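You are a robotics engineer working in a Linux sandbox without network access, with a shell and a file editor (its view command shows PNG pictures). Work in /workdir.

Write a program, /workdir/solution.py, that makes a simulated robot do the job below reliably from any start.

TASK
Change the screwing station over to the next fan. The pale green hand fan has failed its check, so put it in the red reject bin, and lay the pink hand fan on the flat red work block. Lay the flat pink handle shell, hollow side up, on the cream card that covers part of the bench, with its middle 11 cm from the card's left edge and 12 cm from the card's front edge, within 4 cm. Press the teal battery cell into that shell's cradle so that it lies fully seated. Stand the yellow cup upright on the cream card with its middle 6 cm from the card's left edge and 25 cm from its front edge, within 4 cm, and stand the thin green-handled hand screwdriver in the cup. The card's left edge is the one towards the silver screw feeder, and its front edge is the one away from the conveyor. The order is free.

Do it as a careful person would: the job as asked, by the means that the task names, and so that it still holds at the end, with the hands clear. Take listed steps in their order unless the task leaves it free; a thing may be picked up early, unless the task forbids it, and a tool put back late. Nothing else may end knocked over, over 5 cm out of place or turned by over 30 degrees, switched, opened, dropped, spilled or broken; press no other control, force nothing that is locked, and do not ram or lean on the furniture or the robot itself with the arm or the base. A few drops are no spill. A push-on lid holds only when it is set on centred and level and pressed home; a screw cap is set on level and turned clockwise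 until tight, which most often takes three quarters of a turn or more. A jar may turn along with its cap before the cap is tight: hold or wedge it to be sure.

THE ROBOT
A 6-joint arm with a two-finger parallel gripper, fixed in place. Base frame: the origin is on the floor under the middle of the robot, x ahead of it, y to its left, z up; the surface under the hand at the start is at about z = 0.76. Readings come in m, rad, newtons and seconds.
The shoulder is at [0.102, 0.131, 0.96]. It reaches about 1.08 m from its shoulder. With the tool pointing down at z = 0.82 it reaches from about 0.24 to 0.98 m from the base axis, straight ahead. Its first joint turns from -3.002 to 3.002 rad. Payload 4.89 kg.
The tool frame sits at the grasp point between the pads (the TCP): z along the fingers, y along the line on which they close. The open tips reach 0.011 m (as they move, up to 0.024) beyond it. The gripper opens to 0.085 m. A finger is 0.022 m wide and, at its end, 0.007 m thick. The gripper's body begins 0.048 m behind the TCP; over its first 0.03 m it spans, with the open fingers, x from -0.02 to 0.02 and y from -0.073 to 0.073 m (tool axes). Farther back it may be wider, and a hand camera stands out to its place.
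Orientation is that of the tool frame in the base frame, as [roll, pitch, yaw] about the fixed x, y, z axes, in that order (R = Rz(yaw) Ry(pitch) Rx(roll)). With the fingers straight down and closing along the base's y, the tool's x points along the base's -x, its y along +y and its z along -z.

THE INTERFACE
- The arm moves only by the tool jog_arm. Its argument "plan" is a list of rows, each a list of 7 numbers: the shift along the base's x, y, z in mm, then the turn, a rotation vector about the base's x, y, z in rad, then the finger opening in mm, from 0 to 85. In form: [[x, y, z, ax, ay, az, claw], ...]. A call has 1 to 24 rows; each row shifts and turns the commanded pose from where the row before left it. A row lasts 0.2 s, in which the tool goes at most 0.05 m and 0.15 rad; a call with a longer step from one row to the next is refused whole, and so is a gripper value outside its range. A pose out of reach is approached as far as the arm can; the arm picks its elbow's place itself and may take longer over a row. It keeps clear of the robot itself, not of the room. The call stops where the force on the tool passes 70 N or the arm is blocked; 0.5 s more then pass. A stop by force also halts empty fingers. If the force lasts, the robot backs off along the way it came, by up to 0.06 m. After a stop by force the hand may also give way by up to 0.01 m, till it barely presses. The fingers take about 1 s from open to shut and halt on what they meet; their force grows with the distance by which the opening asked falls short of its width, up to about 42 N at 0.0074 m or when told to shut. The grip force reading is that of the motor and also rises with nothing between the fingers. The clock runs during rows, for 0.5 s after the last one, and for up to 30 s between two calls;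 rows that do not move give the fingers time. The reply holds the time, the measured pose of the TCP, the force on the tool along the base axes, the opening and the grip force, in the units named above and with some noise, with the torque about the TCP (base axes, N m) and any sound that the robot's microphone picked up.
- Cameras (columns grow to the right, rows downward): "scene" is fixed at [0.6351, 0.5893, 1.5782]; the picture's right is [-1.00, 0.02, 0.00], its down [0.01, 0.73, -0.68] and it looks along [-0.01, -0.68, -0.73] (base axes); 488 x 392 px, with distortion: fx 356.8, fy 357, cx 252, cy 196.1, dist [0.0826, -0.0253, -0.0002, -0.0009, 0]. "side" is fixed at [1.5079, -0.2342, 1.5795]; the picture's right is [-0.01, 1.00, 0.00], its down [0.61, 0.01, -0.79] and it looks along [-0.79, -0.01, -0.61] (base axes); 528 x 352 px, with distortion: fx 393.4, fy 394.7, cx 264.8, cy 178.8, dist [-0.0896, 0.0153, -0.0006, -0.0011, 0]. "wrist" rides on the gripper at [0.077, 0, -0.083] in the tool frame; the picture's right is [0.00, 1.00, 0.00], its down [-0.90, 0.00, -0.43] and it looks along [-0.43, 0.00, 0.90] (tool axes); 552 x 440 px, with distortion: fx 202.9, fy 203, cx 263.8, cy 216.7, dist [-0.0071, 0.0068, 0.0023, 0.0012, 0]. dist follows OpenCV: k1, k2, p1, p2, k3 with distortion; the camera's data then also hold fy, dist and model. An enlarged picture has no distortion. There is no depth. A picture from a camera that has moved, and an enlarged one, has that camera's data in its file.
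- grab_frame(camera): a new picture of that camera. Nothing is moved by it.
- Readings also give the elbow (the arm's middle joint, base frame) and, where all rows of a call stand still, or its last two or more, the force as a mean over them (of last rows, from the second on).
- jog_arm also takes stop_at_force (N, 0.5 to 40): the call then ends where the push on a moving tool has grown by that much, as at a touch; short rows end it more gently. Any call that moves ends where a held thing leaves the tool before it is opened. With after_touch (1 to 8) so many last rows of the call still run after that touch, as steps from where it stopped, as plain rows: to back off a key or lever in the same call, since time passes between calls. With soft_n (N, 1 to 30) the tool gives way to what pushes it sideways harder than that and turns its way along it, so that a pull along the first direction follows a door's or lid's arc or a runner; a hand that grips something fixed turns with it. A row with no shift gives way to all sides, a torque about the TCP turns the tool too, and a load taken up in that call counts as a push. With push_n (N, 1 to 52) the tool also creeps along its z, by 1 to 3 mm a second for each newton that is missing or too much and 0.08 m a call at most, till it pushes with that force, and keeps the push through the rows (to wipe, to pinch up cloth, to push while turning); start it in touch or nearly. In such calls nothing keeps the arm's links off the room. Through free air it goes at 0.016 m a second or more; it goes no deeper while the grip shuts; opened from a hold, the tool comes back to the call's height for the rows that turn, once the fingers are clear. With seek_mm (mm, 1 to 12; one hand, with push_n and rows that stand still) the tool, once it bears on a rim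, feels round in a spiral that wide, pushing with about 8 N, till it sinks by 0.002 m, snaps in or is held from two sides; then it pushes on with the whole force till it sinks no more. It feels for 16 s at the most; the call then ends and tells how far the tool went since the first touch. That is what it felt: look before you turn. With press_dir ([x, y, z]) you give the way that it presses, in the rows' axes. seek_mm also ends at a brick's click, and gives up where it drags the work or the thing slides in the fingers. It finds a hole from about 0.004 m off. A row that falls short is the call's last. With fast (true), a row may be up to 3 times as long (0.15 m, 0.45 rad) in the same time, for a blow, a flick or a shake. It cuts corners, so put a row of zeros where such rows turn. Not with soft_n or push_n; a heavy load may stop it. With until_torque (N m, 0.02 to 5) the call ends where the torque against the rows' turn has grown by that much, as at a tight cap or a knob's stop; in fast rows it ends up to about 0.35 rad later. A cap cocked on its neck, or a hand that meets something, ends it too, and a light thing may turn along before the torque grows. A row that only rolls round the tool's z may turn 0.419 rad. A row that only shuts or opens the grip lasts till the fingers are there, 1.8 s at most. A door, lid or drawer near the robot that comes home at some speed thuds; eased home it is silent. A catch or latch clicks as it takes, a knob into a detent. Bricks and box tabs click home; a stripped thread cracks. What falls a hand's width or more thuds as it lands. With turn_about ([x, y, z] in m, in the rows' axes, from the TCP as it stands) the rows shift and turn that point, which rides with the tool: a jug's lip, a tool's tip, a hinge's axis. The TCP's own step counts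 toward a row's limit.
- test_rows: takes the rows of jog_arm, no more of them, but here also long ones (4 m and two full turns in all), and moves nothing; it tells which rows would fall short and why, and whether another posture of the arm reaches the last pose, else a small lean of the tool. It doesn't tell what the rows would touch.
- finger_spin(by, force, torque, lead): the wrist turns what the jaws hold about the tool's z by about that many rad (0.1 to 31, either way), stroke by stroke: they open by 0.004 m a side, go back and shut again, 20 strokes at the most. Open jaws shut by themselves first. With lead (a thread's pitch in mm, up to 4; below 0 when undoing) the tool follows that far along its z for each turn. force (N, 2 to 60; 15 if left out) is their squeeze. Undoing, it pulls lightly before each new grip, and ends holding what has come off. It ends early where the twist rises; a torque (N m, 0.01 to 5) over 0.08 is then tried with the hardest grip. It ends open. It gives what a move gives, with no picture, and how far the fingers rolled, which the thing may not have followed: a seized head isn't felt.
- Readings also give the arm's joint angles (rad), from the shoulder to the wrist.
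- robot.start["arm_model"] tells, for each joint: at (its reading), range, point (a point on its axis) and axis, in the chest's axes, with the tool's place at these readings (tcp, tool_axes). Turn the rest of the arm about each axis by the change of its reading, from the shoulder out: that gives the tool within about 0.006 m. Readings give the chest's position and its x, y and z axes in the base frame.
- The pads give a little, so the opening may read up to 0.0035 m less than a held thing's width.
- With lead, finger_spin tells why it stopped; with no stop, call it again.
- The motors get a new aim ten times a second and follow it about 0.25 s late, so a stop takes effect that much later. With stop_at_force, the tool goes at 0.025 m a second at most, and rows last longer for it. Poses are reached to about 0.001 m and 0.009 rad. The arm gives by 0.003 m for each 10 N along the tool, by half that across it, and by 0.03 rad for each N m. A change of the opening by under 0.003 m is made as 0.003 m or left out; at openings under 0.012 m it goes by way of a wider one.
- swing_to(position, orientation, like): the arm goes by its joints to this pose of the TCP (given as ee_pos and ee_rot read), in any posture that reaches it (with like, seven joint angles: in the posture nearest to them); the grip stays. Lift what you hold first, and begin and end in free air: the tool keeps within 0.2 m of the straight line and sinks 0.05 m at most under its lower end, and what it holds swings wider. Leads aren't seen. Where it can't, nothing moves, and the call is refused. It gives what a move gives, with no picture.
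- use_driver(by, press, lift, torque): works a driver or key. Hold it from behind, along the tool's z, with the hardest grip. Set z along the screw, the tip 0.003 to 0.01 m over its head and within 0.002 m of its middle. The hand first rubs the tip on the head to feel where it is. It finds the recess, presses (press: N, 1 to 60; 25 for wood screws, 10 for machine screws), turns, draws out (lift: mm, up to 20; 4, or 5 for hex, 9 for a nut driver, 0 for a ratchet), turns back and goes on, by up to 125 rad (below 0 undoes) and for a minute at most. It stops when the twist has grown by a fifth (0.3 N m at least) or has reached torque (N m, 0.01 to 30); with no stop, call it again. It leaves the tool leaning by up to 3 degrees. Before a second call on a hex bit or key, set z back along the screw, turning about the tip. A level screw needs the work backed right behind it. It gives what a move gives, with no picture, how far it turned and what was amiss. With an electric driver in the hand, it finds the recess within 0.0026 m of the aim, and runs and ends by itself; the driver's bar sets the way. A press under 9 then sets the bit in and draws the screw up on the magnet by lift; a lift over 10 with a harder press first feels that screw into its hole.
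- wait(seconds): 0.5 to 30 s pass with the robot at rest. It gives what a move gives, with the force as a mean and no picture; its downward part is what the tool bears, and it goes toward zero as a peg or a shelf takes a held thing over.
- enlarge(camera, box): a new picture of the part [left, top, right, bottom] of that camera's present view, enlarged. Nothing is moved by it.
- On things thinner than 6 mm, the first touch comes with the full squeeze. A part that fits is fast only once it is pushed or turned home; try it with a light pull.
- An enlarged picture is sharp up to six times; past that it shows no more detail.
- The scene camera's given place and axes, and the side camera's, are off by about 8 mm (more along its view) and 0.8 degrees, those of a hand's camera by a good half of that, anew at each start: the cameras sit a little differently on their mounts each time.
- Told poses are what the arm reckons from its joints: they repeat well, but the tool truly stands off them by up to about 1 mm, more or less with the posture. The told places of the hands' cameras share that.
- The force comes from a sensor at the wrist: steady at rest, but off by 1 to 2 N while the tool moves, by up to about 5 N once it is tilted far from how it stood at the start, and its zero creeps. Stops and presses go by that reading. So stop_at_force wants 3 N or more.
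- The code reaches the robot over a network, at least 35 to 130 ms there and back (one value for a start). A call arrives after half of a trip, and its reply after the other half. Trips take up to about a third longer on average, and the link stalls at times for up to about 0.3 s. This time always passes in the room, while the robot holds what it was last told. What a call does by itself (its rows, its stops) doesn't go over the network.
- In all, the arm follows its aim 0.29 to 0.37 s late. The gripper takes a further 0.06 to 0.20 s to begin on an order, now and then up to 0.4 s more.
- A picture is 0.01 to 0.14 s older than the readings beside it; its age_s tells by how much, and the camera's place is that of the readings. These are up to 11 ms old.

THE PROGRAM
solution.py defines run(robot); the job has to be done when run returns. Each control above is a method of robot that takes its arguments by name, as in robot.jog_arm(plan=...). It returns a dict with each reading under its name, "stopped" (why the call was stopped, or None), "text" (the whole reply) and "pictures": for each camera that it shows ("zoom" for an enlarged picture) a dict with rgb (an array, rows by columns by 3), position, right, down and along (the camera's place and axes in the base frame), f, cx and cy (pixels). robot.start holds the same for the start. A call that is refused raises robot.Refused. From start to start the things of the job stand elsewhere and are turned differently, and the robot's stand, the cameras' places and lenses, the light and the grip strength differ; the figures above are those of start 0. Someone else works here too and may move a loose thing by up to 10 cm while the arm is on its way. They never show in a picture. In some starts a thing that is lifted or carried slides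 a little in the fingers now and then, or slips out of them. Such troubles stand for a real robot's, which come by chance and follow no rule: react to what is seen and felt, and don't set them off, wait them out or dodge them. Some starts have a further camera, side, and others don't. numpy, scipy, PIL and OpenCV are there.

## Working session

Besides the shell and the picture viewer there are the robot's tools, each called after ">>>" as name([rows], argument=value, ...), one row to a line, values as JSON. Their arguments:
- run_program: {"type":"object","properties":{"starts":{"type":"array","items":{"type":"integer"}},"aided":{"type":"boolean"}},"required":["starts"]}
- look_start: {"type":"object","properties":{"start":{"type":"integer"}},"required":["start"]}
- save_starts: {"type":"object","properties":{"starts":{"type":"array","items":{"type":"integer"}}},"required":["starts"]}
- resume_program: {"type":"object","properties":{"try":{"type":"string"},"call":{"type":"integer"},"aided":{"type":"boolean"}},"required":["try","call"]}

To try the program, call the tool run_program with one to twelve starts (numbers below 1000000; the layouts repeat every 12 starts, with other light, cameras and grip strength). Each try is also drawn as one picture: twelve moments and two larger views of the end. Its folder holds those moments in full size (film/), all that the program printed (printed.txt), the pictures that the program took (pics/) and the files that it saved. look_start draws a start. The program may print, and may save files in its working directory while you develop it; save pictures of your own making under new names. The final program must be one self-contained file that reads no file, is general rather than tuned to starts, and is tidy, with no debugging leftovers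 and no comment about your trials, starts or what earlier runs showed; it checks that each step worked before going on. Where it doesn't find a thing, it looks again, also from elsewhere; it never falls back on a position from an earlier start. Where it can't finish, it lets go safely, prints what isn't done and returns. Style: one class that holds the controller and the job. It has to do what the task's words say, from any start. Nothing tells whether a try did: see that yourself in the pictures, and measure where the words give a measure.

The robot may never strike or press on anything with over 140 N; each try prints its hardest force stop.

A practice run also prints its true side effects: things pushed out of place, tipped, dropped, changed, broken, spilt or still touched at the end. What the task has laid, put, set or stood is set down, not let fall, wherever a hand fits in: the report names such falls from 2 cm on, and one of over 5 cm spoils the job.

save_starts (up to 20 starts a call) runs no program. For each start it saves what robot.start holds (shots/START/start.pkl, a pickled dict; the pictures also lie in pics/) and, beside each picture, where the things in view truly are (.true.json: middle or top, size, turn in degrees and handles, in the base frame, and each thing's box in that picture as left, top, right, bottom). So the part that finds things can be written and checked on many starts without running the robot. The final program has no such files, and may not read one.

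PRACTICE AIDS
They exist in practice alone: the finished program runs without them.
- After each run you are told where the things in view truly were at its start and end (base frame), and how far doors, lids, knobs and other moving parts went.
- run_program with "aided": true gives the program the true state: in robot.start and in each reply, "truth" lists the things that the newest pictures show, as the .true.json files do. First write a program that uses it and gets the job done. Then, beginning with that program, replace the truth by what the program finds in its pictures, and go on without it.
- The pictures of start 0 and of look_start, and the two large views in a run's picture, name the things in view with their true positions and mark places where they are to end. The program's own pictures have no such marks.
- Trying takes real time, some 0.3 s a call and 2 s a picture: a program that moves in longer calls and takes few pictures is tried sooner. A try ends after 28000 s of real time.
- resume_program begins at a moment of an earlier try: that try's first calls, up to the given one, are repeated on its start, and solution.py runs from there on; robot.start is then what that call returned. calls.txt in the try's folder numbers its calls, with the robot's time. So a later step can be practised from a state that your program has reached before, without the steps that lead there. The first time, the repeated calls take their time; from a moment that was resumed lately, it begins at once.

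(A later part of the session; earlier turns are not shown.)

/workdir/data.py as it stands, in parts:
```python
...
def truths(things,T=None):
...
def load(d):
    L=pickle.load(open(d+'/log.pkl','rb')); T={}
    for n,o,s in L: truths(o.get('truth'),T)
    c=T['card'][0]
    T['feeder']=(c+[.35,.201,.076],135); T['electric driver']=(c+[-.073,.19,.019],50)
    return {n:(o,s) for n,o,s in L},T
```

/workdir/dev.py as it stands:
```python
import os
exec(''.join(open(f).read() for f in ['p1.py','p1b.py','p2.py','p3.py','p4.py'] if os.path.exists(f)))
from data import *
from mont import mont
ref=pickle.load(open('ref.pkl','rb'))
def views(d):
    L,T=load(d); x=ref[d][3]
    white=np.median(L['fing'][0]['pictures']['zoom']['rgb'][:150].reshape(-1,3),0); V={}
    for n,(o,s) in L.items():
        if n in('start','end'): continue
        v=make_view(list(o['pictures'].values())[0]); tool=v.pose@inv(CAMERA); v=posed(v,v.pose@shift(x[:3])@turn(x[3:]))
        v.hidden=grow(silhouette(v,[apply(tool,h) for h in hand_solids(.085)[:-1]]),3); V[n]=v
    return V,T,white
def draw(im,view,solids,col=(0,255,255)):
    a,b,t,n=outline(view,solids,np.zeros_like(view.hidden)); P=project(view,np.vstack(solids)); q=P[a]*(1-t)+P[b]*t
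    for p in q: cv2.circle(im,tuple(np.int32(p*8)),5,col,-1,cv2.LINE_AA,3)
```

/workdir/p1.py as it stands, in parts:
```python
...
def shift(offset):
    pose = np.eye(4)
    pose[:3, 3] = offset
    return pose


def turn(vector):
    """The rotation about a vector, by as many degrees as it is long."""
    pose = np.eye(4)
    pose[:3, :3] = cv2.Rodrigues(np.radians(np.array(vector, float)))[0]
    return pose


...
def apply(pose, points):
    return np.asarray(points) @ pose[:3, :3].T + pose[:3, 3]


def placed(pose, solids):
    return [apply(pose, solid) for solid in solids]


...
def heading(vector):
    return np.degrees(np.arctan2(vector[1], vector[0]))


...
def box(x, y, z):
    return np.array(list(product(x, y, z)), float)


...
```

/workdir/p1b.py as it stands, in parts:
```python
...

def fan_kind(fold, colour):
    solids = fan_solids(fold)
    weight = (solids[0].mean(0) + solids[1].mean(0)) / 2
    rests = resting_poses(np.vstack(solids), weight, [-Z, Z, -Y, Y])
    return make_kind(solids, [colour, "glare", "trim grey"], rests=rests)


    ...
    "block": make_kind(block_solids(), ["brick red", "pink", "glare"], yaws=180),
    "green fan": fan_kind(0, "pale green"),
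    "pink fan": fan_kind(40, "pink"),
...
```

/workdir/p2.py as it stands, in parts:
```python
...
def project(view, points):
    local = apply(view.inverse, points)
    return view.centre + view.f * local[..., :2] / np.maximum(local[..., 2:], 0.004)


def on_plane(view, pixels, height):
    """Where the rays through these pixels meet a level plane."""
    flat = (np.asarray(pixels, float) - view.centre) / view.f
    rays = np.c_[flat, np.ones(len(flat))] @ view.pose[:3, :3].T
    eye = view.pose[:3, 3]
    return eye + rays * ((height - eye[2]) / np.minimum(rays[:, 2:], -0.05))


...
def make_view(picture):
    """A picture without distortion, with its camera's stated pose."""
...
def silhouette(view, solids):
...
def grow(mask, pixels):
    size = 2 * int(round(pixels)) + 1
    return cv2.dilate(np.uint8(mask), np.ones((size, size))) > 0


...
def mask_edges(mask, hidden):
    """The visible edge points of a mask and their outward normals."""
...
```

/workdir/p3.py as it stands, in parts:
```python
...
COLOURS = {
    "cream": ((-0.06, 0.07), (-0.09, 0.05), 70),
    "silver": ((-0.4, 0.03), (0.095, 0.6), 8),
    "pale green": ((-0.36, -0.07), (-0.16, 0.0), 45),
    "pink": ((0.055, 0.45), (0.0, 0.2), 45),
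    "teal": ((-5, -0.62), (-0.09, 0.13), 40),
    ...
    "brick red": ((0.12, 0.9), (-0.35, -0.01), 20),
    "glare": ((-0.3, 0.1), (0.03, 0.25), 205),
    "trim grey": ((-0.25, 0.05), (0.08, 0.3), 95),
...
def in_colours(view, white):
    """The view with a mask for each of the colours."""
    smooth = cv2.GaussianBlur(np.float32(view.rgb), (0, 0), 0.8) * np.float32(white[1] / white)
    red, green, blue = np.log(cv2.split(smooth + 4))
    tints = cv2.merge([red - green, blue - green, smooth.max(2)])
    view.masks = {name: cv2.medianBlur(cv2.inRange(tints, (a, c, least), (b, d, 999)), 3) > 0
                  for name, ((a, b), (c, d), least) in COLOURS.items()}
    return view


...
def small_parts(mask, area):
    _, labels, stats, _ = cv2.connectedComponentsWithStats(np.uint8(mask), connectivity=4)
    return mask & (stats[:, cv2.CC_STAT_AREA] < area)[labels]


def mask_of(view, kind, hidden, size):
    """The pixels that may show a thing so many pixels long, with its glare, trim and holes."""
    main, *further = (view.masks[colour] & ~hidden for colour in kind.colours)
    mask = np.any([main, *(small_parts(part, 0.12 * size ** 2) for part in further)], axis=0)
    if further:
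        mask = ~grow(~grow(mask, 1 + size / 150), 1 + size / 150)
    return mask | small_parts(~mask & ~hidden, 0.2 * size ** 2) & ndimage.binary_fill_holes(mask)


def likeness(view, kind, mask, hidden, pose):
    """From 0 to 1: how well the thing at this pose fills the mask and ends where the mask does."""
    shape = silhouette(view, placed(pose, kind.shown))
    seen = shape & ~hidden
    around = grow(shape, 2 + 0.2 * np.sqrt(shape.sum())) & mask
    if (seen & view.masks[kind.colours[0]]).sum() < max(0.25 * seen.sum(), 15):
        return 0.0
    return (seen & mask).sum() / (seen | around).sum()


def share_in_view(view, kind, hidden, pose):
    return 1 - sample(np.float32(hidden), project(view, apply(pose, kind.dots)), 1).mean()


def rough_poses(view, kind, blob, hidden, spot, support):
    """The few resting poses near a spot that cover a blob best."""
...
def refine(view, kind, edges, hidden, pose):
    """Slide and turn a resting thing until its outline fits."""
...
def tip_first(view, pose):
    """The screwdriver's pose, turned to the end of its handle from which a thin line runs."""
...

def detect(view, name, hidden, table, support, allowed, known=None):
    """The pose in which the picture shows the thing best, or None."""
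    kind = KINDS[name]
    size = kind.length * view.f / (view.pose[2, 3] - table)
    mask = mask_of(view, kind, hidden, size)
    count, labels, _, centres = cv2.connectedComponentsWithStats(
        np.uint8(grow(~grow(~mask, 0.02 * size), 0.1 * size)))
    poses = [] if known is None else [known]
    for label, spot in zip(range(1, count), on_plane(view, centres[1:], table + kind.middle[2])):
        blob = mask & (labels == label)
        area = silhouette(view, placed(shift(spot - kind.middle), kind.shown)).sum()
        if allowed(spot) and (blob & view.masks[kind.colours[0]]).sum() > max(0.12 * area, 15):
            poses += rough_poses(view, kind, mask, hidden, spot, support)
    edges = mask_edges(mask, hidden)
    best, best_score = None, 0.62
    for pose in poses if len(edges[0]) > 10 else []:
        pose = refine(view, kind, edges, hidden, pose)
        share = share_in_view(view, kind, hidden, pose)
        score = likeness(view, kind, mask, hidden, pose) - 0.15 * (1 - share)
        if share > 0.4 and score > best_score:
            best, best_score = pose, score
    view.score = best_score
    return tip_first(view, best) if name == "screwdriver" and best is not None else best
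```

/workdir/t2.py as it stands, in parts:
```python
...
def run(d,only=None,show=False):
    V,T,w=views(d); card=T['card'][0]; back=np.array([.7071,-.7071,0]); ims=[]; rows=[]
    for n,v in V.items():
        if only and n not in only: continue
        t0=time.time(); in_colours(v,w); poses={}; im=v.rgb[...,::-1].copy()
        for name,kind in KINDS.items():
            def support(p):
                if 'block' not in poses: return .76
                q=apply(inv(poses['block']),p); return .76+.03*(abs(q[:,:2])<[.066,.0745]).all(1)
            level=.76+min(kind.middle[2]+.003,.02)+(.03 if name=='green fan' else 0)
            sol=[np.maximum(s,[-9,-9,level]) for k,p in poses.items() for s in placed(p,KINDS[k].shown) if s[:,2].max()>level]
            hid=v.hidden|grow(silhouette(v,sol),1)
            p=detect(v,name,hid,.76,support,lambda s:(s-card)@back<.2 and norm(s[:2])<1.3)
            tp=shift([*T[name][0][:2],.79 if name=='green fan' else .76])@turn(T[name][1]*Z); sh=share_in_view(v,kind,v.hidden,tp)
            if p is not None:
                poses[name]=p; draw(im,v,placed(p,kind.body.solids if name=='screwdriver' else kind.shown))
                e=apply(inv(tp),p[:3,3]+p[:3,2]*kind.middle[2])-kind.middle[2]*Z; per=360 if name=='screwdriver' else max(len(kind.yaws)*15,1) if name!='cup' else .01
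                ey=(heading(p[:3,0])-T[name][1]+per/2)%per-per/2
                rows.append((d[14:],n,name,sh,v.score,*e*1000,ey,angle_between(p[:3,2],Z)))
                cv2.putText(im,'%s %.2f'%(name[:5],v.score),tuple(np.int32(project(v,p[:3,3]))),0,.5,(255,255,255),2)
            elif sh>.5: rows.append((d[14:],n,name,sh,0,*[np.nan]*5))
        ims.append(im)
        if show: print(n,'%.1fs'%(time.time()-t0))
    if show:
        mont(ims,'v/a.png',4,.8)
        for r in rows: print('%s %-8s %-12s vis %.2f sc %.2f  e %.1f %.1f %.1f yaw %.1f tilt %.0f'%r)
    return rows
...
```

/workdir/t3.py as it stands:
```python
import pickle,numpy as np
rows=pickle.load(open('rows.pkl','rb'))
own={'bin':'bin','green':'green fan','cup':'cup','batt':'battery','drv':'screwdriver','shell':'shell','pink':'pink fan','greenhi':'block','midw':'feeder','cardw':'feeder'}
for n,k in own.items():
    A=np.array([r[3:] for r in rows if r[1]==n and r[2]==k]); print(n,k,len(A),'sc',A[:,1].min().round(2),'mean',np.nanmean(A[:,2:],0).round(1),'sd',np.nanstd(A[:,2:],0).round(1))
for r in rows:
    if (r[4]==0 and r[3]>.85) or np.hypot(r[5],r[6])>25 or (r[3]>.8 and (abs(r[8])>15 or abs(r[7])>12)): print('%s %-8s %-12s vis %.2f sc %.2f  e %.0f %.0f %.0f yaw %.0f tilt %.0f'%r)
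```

View /workdir/v/a.png

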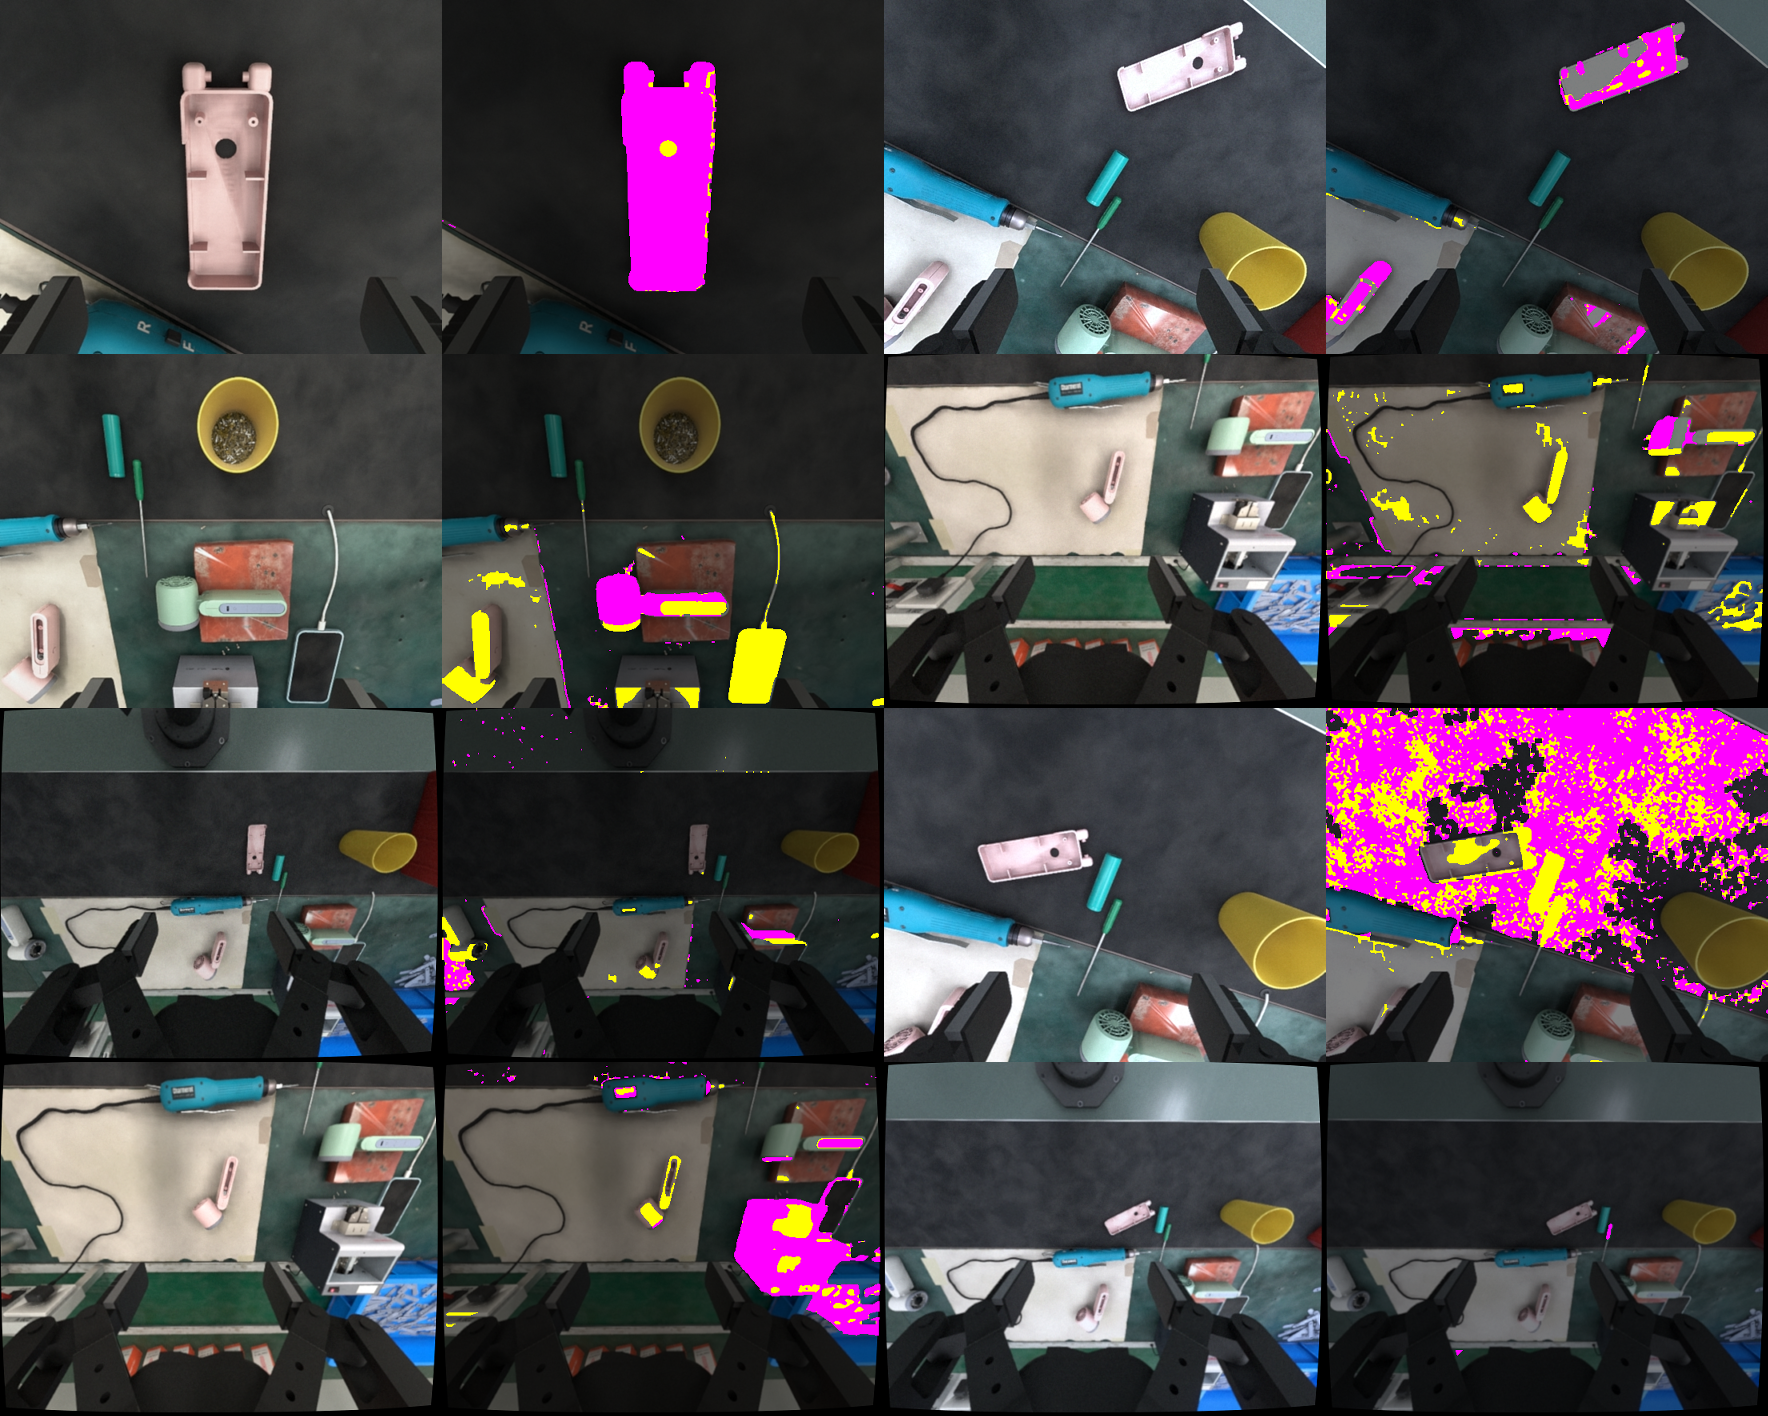

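```bash
cd /workdir && export OMP_NUM_THREADS=1 OPENBLAS_NUM_THREADS=1; python - <<'E'
s=open('p3.py').read()
s=s.replace('''"glare": ((-0.3, 0.1), (0.03, 0.25), 205),''','''"glare": ((-0.3, 0.1), (0.05, 0.25), 205),''')
s=s.replace('''"pale green": ((-0.36, -0.07), (-0.16, 0.0), 45),''','''"pale green": ((-0.36, -0.07), (-0.16, 0.0), 45),
    "green sheen": ((-0.3, -0.06), (0.0, 0.1), 185),''')
s=s.replace('''for name, ((a, b), (c, d), least) in COLOURS.items()}
''','''for name, ((a, b), (c, d), least) in COLOURS.items()}
    view.masks["glare"] |= cv2.medianBlur(view.rgb.max(2), 3) > 249
''')
a=s.index('def mask_of'); b=s.index('def likeness')
s=s[:a]+'''def mask_of(view, kind, hidden, size):
    """The pixels that may show a thing so many pixels long, with its glare, trim and holes."""
    main, *further = (view.masks[colour] & ~hidden for colour in kind.colours)
    mask = np.any([main, *(small_parts(part, 0.3 * size ** 2) for part in further)], axis=0)
    if further:
        mask = ~grow(~grow(mask, 1 + size / 150), 1 + size / 150)
    count, labels = cv2.connectedComponents(np.uint8(mask))
    mask &= (ndimage.mean(main, labels, range(count)) > 0.15)[labels]
    return mask | small_parts(ndimage.binary_fill_holes(mask) & ~mask, 0.2 * size ** 2)


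'''+s[b:]
a=s.index('def detect')
s=s[:a]+'''def detect(view, kind, mask, hidden, table, support, allowed, poses):
    """The pose, of those given and those that the mask suggests, that fits best, and its score."""
    main = mask & view.masks[kind.colours[0]]
    size = kind.length * view.f / (view.pose[2, 3] - table)
    count, labels, _, centres = cv2.connectedComponentsWithStats(
        np.uint8(grow(~grow(~mask, 0.02 * size), 0.1 * size)))
    for label, spot in zip(range(1, count), on_plane(view, centres[1:], table + kind.middle[2])):
        area = silhouette(view, placed(shift(spot - kind.middle), kind.shown)).sum()
        if allowed(spot) and main[labels == label].sum() > max(0.12 * area, 15):
            poses = poses + rough_poses(view, kind, mask, hidden, spot, support)
    edges = mask_edges(mask, hidden)
    best = None, 0.0
    for pose in poses if len(edges[0]) > 10 else []:
        pose = refine(view, kind, edges, hidden, pose)
        share = share_in_view(view, kind, hidden, pose)
        score = likeness(view, kind, mask, hidden, pose) - 0.4 * (1 - share)
        if score > best[1]:
            best = pose, score
    return best
'''
open('p3.py','w').write(s)
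s=open('p1b.py').read()
s=s.replace('[colour, "glare", "trim grey"]','[*colours, "glare", "trim grey"]').replace('def fan_kind(fold, colour):','def fan_kind(fold, *colours):').replace('fan_kind(0, "pale green")','fan_kind(0, "pale green", "green sheen")')
open('p1b.py','w').write(s)
s=open('t2.py').read()
s=s.replace('''            p=detect(v,name,hid,.76,support,lambda s:(s-card)@back<.2 and norm(s[:2])<1.3)
''','''            m=mask_of(v,kind,hid,kind.length*v.f/(v.pose[2,3]-.76))
            p,v.score=detect(v,kind,m,hid,.76,support,lambda s:(-.2 if name=='feeder' else -9)<(s-card)@back<.2 and norm(s[:2])<1.3,[])
            if v.score<.6: p=None
            elif name=='screwdriver': p=tip_first(v,p)
''')
open('t2.py','w').write(s)
E
cat > p4.py <<'E'


# ---------------------------------------------------------------- the card

CELL = 0.005
GRID = np.dstack([*np.mgrid[-1.2:1.3:CELL, -1.3:1.3:CELL], np.zeros((500, 520))])


def from_above(view, image, height):
    """A picture laid out on the cells of a level plane."""
    pixels = np.clip(project(view, GRID + height * Z), -9, 9999)
    return cv2.remap(np.float32(image), np.float32(pixels), None, cv2.INTER_LINEAR)


def pale_spots(view, height):
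    """The middles of the three brightest wide patches within reach."""
    red, green, blue = cv2.split(np.float32(view.rgb))
    warmth = from_above(view, (2 * np.minimum(red, green) - blue / 2) * ~view.hidden, height)
    warmth = cv2.erode(cv2.medianBlur(warmth, 5), np.ones((19, 19))) * (norm(GRID, axis=2) < 1.05)
    for _ in range(3):
        spot = GRID[ndimage.maximum_position(warmth)]
        yield spot + height * Z
        warmth *= norm(GRID - spot, axis=2) > 0.3


def measure_card(view, spot, height):
    """The card round this spot: its colour, a bare place on it, its size and a frame at its middle.

    The frame's x points to the conveyor. None where there is no card.
    """
    patch = silhouette(view, [spot + box([-0.04, 0.04], [-0.04, 0.04], [0])]) & ~view.hidden
    if not patch.any():
        return None
    white = np.median(view.rgb[patch], axis=0) + 0.5
    masks = in_colours(view, white).masks
    cream = from_above(view, masks["cream"] & (view.rgb[..., 1] > 0.6 * white[1]), height) > 0.5
    labels, count = ndimage.label(grow(~grow(~grow(cream, 1), 8), 7))
    if not count:
        return None
    card = labels == 1 + np.bincount(labels.ravel())[1:].argmax()
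    card = (labels > 0) & ndimage.binary_propagation(card, mask=grow(labels > 0, 2))
    middle, size, yaw = cv2.minAreaRect(np.float32(GRID[card][:, :2]))
    belt = GRID[from_above(view, masks["green"] & ~view.hidden, height) > 0.5]
    ways = [(shift([*middle, height]) @ turn((yaw + 90 * k) * Z), np.roll(size, k)) for k in range(4)]
    belts = [(abs(apply(inv(frame), belt)[:, :2] - [size[0] / 2 + 0.12, 0]) < 0.12).all(1).sum()
             for frame, size in ways]
    frame, size = ways[np.argmax(belts)]
    room = ndimage.distance_transform_edt(cream & card) * CELL
    bare = GRID[ndimage.maximum_position(room * (norm(GRID, axis=2) < 0.92))] + height * Z
    rim = grow(card, 3) & ~card
    whole = (from_above(view, ~view.hidden, height)[rim].mean() > 0.85 and min(size) > 0.28
             and max(belts) > 100 and card.sum() * CELL ** 2 > 0.7 * size[0] * size[1])
    return SimpleNamespace(white=white, frame=frame, size=size, bare=bare, whole=whole)
E
cat > t5.py <<'E'
from dev import *
import json
for s in range(20):
    o=pickle.load(open(f'shots/{s}/start.pkl','rb')); T={}
    for f in glob.glob(f'shots/{s}/pics/*.true.json'):
        j=json.load(open(f)); truths(j if isinstance(j,list) else j['things'],T)
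    F=inv(shift(T['card'][0])@turn(-45*Z))
    print(s,[(c,apply(F,next(pale_spots(make_view(p),.76)))[:2].round(2).tolist()) for c,p in o['pictures'].items()])
for d in sorted(ref):
    V,T,w=views(d); F=inv(shift(T['card'][0])@turn(-45*Z))
    spot=next(pale_spots(make_view(load(d)[0]['start'][0]['pictures']['scene']),.76))
    for n in('cardw','matw'):
        c=measure_card(V[n],spot,.76)
        if c is None: print(d,n,None); continue
        g=apply(F@c.frame,[[.12-c.size[0]/2,c.size[1]/2-.11,0],[.25-c.size[0]/2,c.size[1]/2-.06,0]])-apply(turn(45*Z),[[.021,.135,0],[.149,.078,0]])
        print(d,n,apply(F,spot)[:2].round(2),c.whole,c.size.round(3),round(heading(c.frame[:,0]),1),(g[:,:2]*1000).round().tolist(),apply(F,c.bare)[:2].round(2),np.log(c.white/c.white[1]/w*w[1]).round(3))
E
python t5.py; time python t2.py all; python t3.py
```

```text
0 [('scene', [0.12, -0.1]), ('wrist', [-0.06, 0.03]), ('side', [0.12, -0.04])]
1 [('scene', [0.12, -0.09]), ('wrist', [0.1, -0.06]), ('side', [0.11, -0.06])]
2 [('scene', [0.13, -0.1]), ('wrist', [0.13, -0.07]), ('side', [0.13, -0.07])]
3 [('scene', [0.1, -0.02]), ('wrist', [0.1, 0.16]), ('side', [0.12, -0.06])]
4 [('scene', [-0.78, -0.79]), ('wrist', [-0.09, 0.16]), ('side', [0.11, -0.04])]
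5 [('scene', [0.13, -0.07]), ('wrist', [-0.08, 0.03]), ('side', [0.12, -0.03])]
6 [('scene', [0.14, -0.07]), ('wrist', [0.14, -0.1]), ('side', [0.11, -0.06])]
7 [('scene', [0.1, -0.03]), ('wrist', [-0.07, 0.03]), ('side', [0.12, -0.04])]
8 [('scene', [0.11, -0.01]), ('wrist', [-0.06, 0.02]), ('side', [0.11, -0.05])]
9 [('scene', [0.1, -0.06]), ('wrist', [0.13, -0.05]), ('side', [0.11, -0.04])]
10 [('scene', [0.13, -0.04]), ('wrist', [-0.06, 0.03]), ('side', [0.13, -0.06])]
11 [('scene', [0.1, -0.07]), ('wrist', [-0.07, 0.02]), ('side', [0.11, -0.08])]
12 [('scene', [0.12, -0.08]), ('wrist', [0.11, -0.07]), ('side', [0.14, -0.1])]
13 [('scene', [0.11, -0.01]), ('wrist', [0.13, -0.05]), ('side', [-0.05, 0.0])]
14 [('scene', [0.11, -0.03]), ('wrist', [0.11, -0.01]), ('side', [0.13, -0.05])]
15 [('scene', [0.11, -0.03]), ('wrist', [0.11, -0.07]), ('side', [0.11, -0.07])]
16 [('scene', [0.12, -0.04]), ('wrist', [0.16, 0.15]), ('side', [0.12, -0.04])]
17 [('scene', [0.09, -0.01]), ('wrist', [0.12, -0.04]), ('side', [0.12, -0.05])]
18 [('scene', [0.1, -0.03]), ('wrist', [0.11, -0.06]), ('side', [0.13, -0.07])]
19 [('scene', [0.1, -0.05]), ('wrist', [0.15, 0.16]), ('side', [0.11, -0.06])]
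runs/006_start0 cardw [ 0.12 -0.1 ] True [0.445 0.594] -45.0 [[5.0, -3.0], [4.0, -3.0]] [-0.04 -0.05] [0.    0.    0.023]
runs/006_start0 matw [ 0.12 -0.1 ] False [0.389 0.403] 45.0 [[34.0, -162.0], [-147.0, -82.0]] [-0.04  0.02] [0.    0.    0.022]
runs/006_start25 cardw [ 0.12 -0.07] True [0.449 0.601] -45.0 [[-2.0, -3.0], [-3.0, -3.0]] [-0.04 -0.05] [0.002 0.    0.014]
runs/006_start25 matw [ 0.12 -0.07] False [0.394 0.404] -44.1 [[45.0, -2.0], [43.0, -0.0]] [-0.04  0.  ] [-0.006  0.     0.017]
runs/006_start26 cardw [ 0.14 -0.07] True [0.445 0.59 ] -45.0 [[4.0, -4.0], [3.0, -4.0]] [-0.04 -0.05] [-0.005  0.     0.013]
runs/006_start26 matw [ 0.14 -0.07] False [0.403 0.403] -45.0 [[43.0, -4.0], [42.0, -4.0]] [-0.04  0.01] [-0.018  0.     0.028]
runs/006_start27 cardw [ 0.09 -0.06] True [0.438 0.583] -45.0 [[2.0, -4.0], [1.0, -4.0]] [-0.04 -0.05] [-0.003  0.     0.016]
runs/006_start27 matw [ 0.09 -0.06] False [0.488 0.312] -68.7 [[27.0, -12.0], [35.0, -69.0]] [ 0.1  -0.06] [-0.005  0.     0.017]
runs/006_start28 cardw [ 0.13 -0.09] True [0.445 0.601] -45.0 [[5.0, -3.0], [4.0, -3.0]] [-0.04 -0.05] [-0.001  0.     0.013]
runs/006_start28 matw [ 0.13 -0.09] False [0.354 0.4  ] 45.0 [[37.0, -130.0], [-144.0, -51.0]] [-0.04  0.02] [-0.005  0.     0.018]
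runs/006_start29 cardw [ 0.11 -0.03] True [0.446 0.599] -44.3 [[3.0, -2.0], [1.0, -0.0]] [-0.04 -0.05] [-0.003  0.     0.016]
runs/006_start29 matw [ 0.11 -0.03] False [0.405 0.428] -44.2 [[48.0, 1.0], [46.0, 3.0]] [-0.04  0.  ] [-0.013  0.     0.034]
runs/006_start30 cardw [ 0.15 -0.05] True [0.449 0.587] -45.0 [[5.0, -3.0], [4.0, -3.0]] [-0.04 -0.04] [0.003 0.    0.02 ]
runs/006_start30 matw [ 0.15 -0.05] False [0.396 0.428] -45.0 [[47.0, -3.0], [46.0, -3.0]] [-0.04  0.  ] [-0.003  0.     0.03 ]
runs/006_start31 cardw [ 0.12 -0.05] True [0.445 0.598] -45.0 [[5.0, -0.0], [5.0, -1.0]] [-0.04 -0.05] [0.004 0.    0.014]
runs/006_start31 matw [ 0.12 -0.05] False [0.457 0.402] 45.8 [[38.0, -226.0], [-144.0, -147.0]] [ 0.12 -0.06] [-0.003  0.     0.016]
runs/006_start32 cardw [ 0.14 -0.07] True [0.442 0.601] -45.0 [[5.0, -4.0], [5.0, -4.0]] [-0.04 -0.05] [0.004 0.    0.019]
runs/006_start32 matw [ 0.14 -0.07] False [0.4   0.424] -45.0 [[48.0, -4.0], [47.0, -4.0]] [ 0.12 -0.06] [-0.     0.     0.027]
runs/006_start33 cardw [ 0.1  -0.06] True [0.446 0.603] -44.1 [[2.0, -2.0], [0.0, -1.0]] [-0.04 -0.05] [-0.009  0.     0.023]
runs/006_start33 matw [ 0.1  -0.06] False [0.46 0.41] 45.0 [[38.0, -226.0], [-143.0, -147.0]] [ 0.12 -0.06] [-0.023  0.     0.035]
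runs/006_start34 cardw [ 0.12 -0.08] True [0.442 0.601] -45.0 [[5.0, 0.0], [4.0, 0.0]] [-0.04 -0.04] [-0.005  0.     0.027]
runs/006_start34 matw [ 0.12 -0.08] False [0.445 0.407] 45.0 [[37.0, -212.0], [-144.0, -132.0]] [-0.04  0.  ] [-0.009  0.     0.027]
runs/006_start35 cardw [-0.05  0.02] True [0.442 0.605] -45.0 [[8.0, -1.0], [7.0, -1.0]] [-0.04 -0.05] [-0.005  0.     0.006]
runs/006_start35 matw [-0.05  0.02] False [0.435 0.414] 45.0 [[37.0, -206.0], [-144.0, -126.0]] [-0.04  0.01] [-0.008  0.     0.008]
bin bin 12 sc 0.97 mean [ 0.3 -0.3  0.   0.   0. ] sd [2.6 1.  0.  0.4 0. ]
green green fan 12 sc 0.78 mean [ 0.6 -0.3  0.   0.3  0. ] sd [0.7 0.7 0.  0.2 0. ]
cup cup 12 sc 0.96 mean [ 0.3  0.3  0.  -0.   0. ] sd [0.7 0.6 0.  0.  0. ]
batt battery 12 sc 0.95 mean [ 0.8 -0.1  0.   0.3  0. ] sd [0.9 0.8 0.  0.2 0. ]
drv screwdriver 12 sc 0.91 mean [-0.   0.5 -0.  -0.1  0. ] sd [0.9 0.8 0.  0.4 0. ]
shell shell 12 sc 0.95 mean [ 0.2 -0.8  0.   0.4  0. ] sd [1.  0.7 0.  0.4 0. ]
pink pink fan 12 sc 0.92 mean [-0.2  0.5  3.2 -0.2  3.3] sd [1.  0.4 0.  0.2 0. ]
greenhi block 12 sc 0.75 mean [-0.7 -0.8  0.  -0.3  0. ] sd [1.  1.1 0.  0.2 0. ]
midw feeder 12 sc 0.0 mean [ 4.  -2.4  0.   0.5  0. ] sd [7.2 1.5 0.  0.1 0. ]
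cardw feeder 12 sc 0.65 mean [-10.2  -5.9   0.  -45.2   0. ] sd [13.4 13.4  0.  53.7  0. ]
0 cardw    feeder       vis 0.99 sc 0.68  e -13 1 0 yaw -41 tilt 0
0 midw     bin          vis 0.48 sc 0.65  e 39 44 0 yaw 91 tilt 0
0 matw     green fan    vis 0.41 sc 0.63  e 996 212 -30 yaw -118 tilt 90
0 batthi   green fan    vis 0.63 sc 0.80  e -6 30 -27 yaw -5 tilt 176
0 drv      green fan    vis 0.24 sc 0.70  e -3 28 -30 yaw 1 tilt 0
0 shell    screwdriver  vis 0.48 sc 0.65  e -111 1 -0 yaw 179 tilt 0
0 pinkhi   feeder       vis 0.26 sc 0.61  e 27 -30 0 yaw 90 tilt 0
25 cardw    feeder       vis 1.00 sc 0.65  e -37 -34 0 yaw -98 tilt 0
25 fing     pink fan     vis 0.51 sc 0.76  e 153 17 0 yaw -135 tilt 0
25 matw     feeder       vis 0.27 sc 0.61  e -24 -34 0 yaw -88 tilt 0
25 matw     green fan    vis 0.43 sc 0.65  e -42 31 -30 yaw 6 tilt 0
25 cup      screwdriver  vis 0.20 sc 0.63  e -107 1 -0 yaw -180 tilt 0
25 batthi   green fan    vis 0.54 sc 0.79  e -6 29 -27 yaw -5 tilt 176
25 drv      green fan    vis 0.15 sc 0.62  e -3 27 -27 yaw -2 tilt 4
26 cardw    feeder       vis 1.00 sc 0.71  e -3 -0 0 yaw -179 tilt 0
26 midw     feeder       vis 1.00 sc 0.00  e nan nan nan yaw nan tilt nan
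26 midw     shell        vis 0.92 sc 0.00  e nan nan nan yaw nan tilt nan
26 fing     pink fan     vis 0.51 sc 0.76  e 152 16 0 yaw -136 tilt 0
26 matw     green fan    vis 0.43 sc 0.66  e 988 196 -27 yaw -118 tilt 176
26 binfarw  battery      vis 0.00 sc 0.63  e -423 -321 0 yaw -67 tilt 0
26 batthi   green fan    vis 0.54 sc 0.76  e -5 30 -27 yaw -6 tilt 176
27 matw     green fan    vis 0.43 sc 0.63  e -31 25 -27 yaw 5 tilt 176
27 batthi   green fan    vis 0.55 sc 0.80  e -4 27 -27 yaw -4 tilt 176
27 batt     pink fan     vis 0.00 sc 0.63  e -309 -108 0 yaw 102 tilt 0
27 drv      green fan    vis 0.15 sc 0.67  e -1 26 -27 yaw -3 tilt 4
27 pinkhi   feeder       vis 0.29 sc 0.63  e 27 -28 0 yaw 89 tilt 0
28 cardw    feeder       vis 0.99 sc 0.70  e -10 2 0 yaw -58 tilt 0
28 batthi   green fan    vis 0.71 sc 0.82  e -6 31 -27 yaw -5 tilt 176
28 drv      green fan    vis 0.28 sc 0.74  e -2 29 -27 yaw -3 tilt 176
28 pinkhi   feeder       vis 0.20 sc 0.61  e 24 -28 0 yaw 89 tilt 0
29 cardw    feeder       vis 1.00 sc 0.65  e -40 -36 0 yaw -98 tilt 0
29 matw     block        vis 0.86 sc 0.00  e nan nan nan yaw nan tilt nan
29 matw     green fan    vis 0.71 sc 0.71  e -24 30 -27 yaw -3 tilt 176
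29 batthi   green fan    vis 0.59 sc 0.78  e -8 32 -27 yaw -6 tilt 176
29 pinkhi   feeder       vis 0.36 sc 0.64  e 24 -33 0 yaw 90 tilt 0
30 matw     feeder       vis 0.28 sc 0.65  e -25 -34 0 yaw -90 tilt 0
30 matw     green fan    vis 0.38 sc 0.62  e -35 30 -27 yaw 5 tilt 176
30 cup      screwdriver  vis 0.82 sc 0.84  e -107 1 -0 yaw 180 tilt 0
30 batthi   green fan    vis 0.60 sc 0.80  e -6 29 -27 yaw -5 tilt 176
30 pinkhi   feeder       vis 0.27 sc 0.62  e 26 -30 0 yaw 90 tilt 0
31 cardw    feeder       vis 0.99 sc 0.68  e -10 -0 0 yaw -42 tilt 0
31 fing     pink fan     vis 0.52 sc 0.75  e 143 13 3 yaw -135 tilt 3
31 batthi   green fan    vis 0.65 sc 0.78  e -7 28 -27 yaw -5 tilt 176
31 pinkhi   feeder       vis 0.20 sc 0.60  e 27 -32 0 yaw 90 tilt 0
32 midw     bin          vis 0.44 sc 0.61  e -1 39 0 yaw 154 tilt 0
32 matw     green fan    vis 0.53 sc 0.64  e -27 29 -27 yaw 1 tilt 4
32 batthi   green fan    vis 0.59 sc 0.81  e -5 30 -27 yaw -5 tilt 176
32 batt     pink fan     vis 0.00 sc 0.61  e -396 20 0 yaw -2 tilt 0
33 cardw    feeder       vis 0.99 sc 0.67  e -7 -6 0 yaw -33 tilt 0
33 fing     pink fan     vis 0.52 sc 0.75  e 148 8 3 yaw -141 tilt 3
33 fing     shell        vis 0.00 sc 0.68  e -391 129 0 yaw -15 tilt 0
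33 matw     green fan    vis 0.49 sc 0.66  e 945 59 -27 yaw 87 tilt 176
33 batthi   green fan    vis 0.62 sc 0.79  e -8 32 -27 yaw -6 tilt 176
34 midw     pink fan     vis 1.00 sc 0.00  e nan nan nan yaw nan tilt nan
34 fing     pink fan     vis 0.57 sc 0.75  e 143 14 3 yaw -137 tilt 3
34 fing     shell        vis 0.00 sc 0.69  e -178 -213 0 yaw 52 tilt 0
34 matw     screwdriver  vis 1.00 sc 0.00  e nan nan nan yaw nan tilt nan
34 batthi   green fan    vis 0.75 sc 0.81  e -7 30 -27 yaw -6 tilt 176
34 drv      green fan    vis 0.25 sc 0.74  e -3 29 -27 yaw -4 tilt 176
34 drv      shell        vis 0.12 sc 0.65  e 26 -1 0 yaw -179 tilt 0
34 shell    screwdriver  vis 0.76 sc 0.81  e -112 2 -0 yaw 180 tilt 0
34 pinkhi   feeder       vis 0.30 sc 0.70  e 29 -33 0 yaw -90 tilt 0
35 fing     pink fan     vis 0.51 sc 0.78  e 120 17 -7 yaw -136 tilt 90
35 batthi   green fan    vis 0.65 sc 0.81  e -8 33 -27 yaw -6 tilt 176
real	1m13.419s
user	2m23.090s
sys	0m0.852s
```

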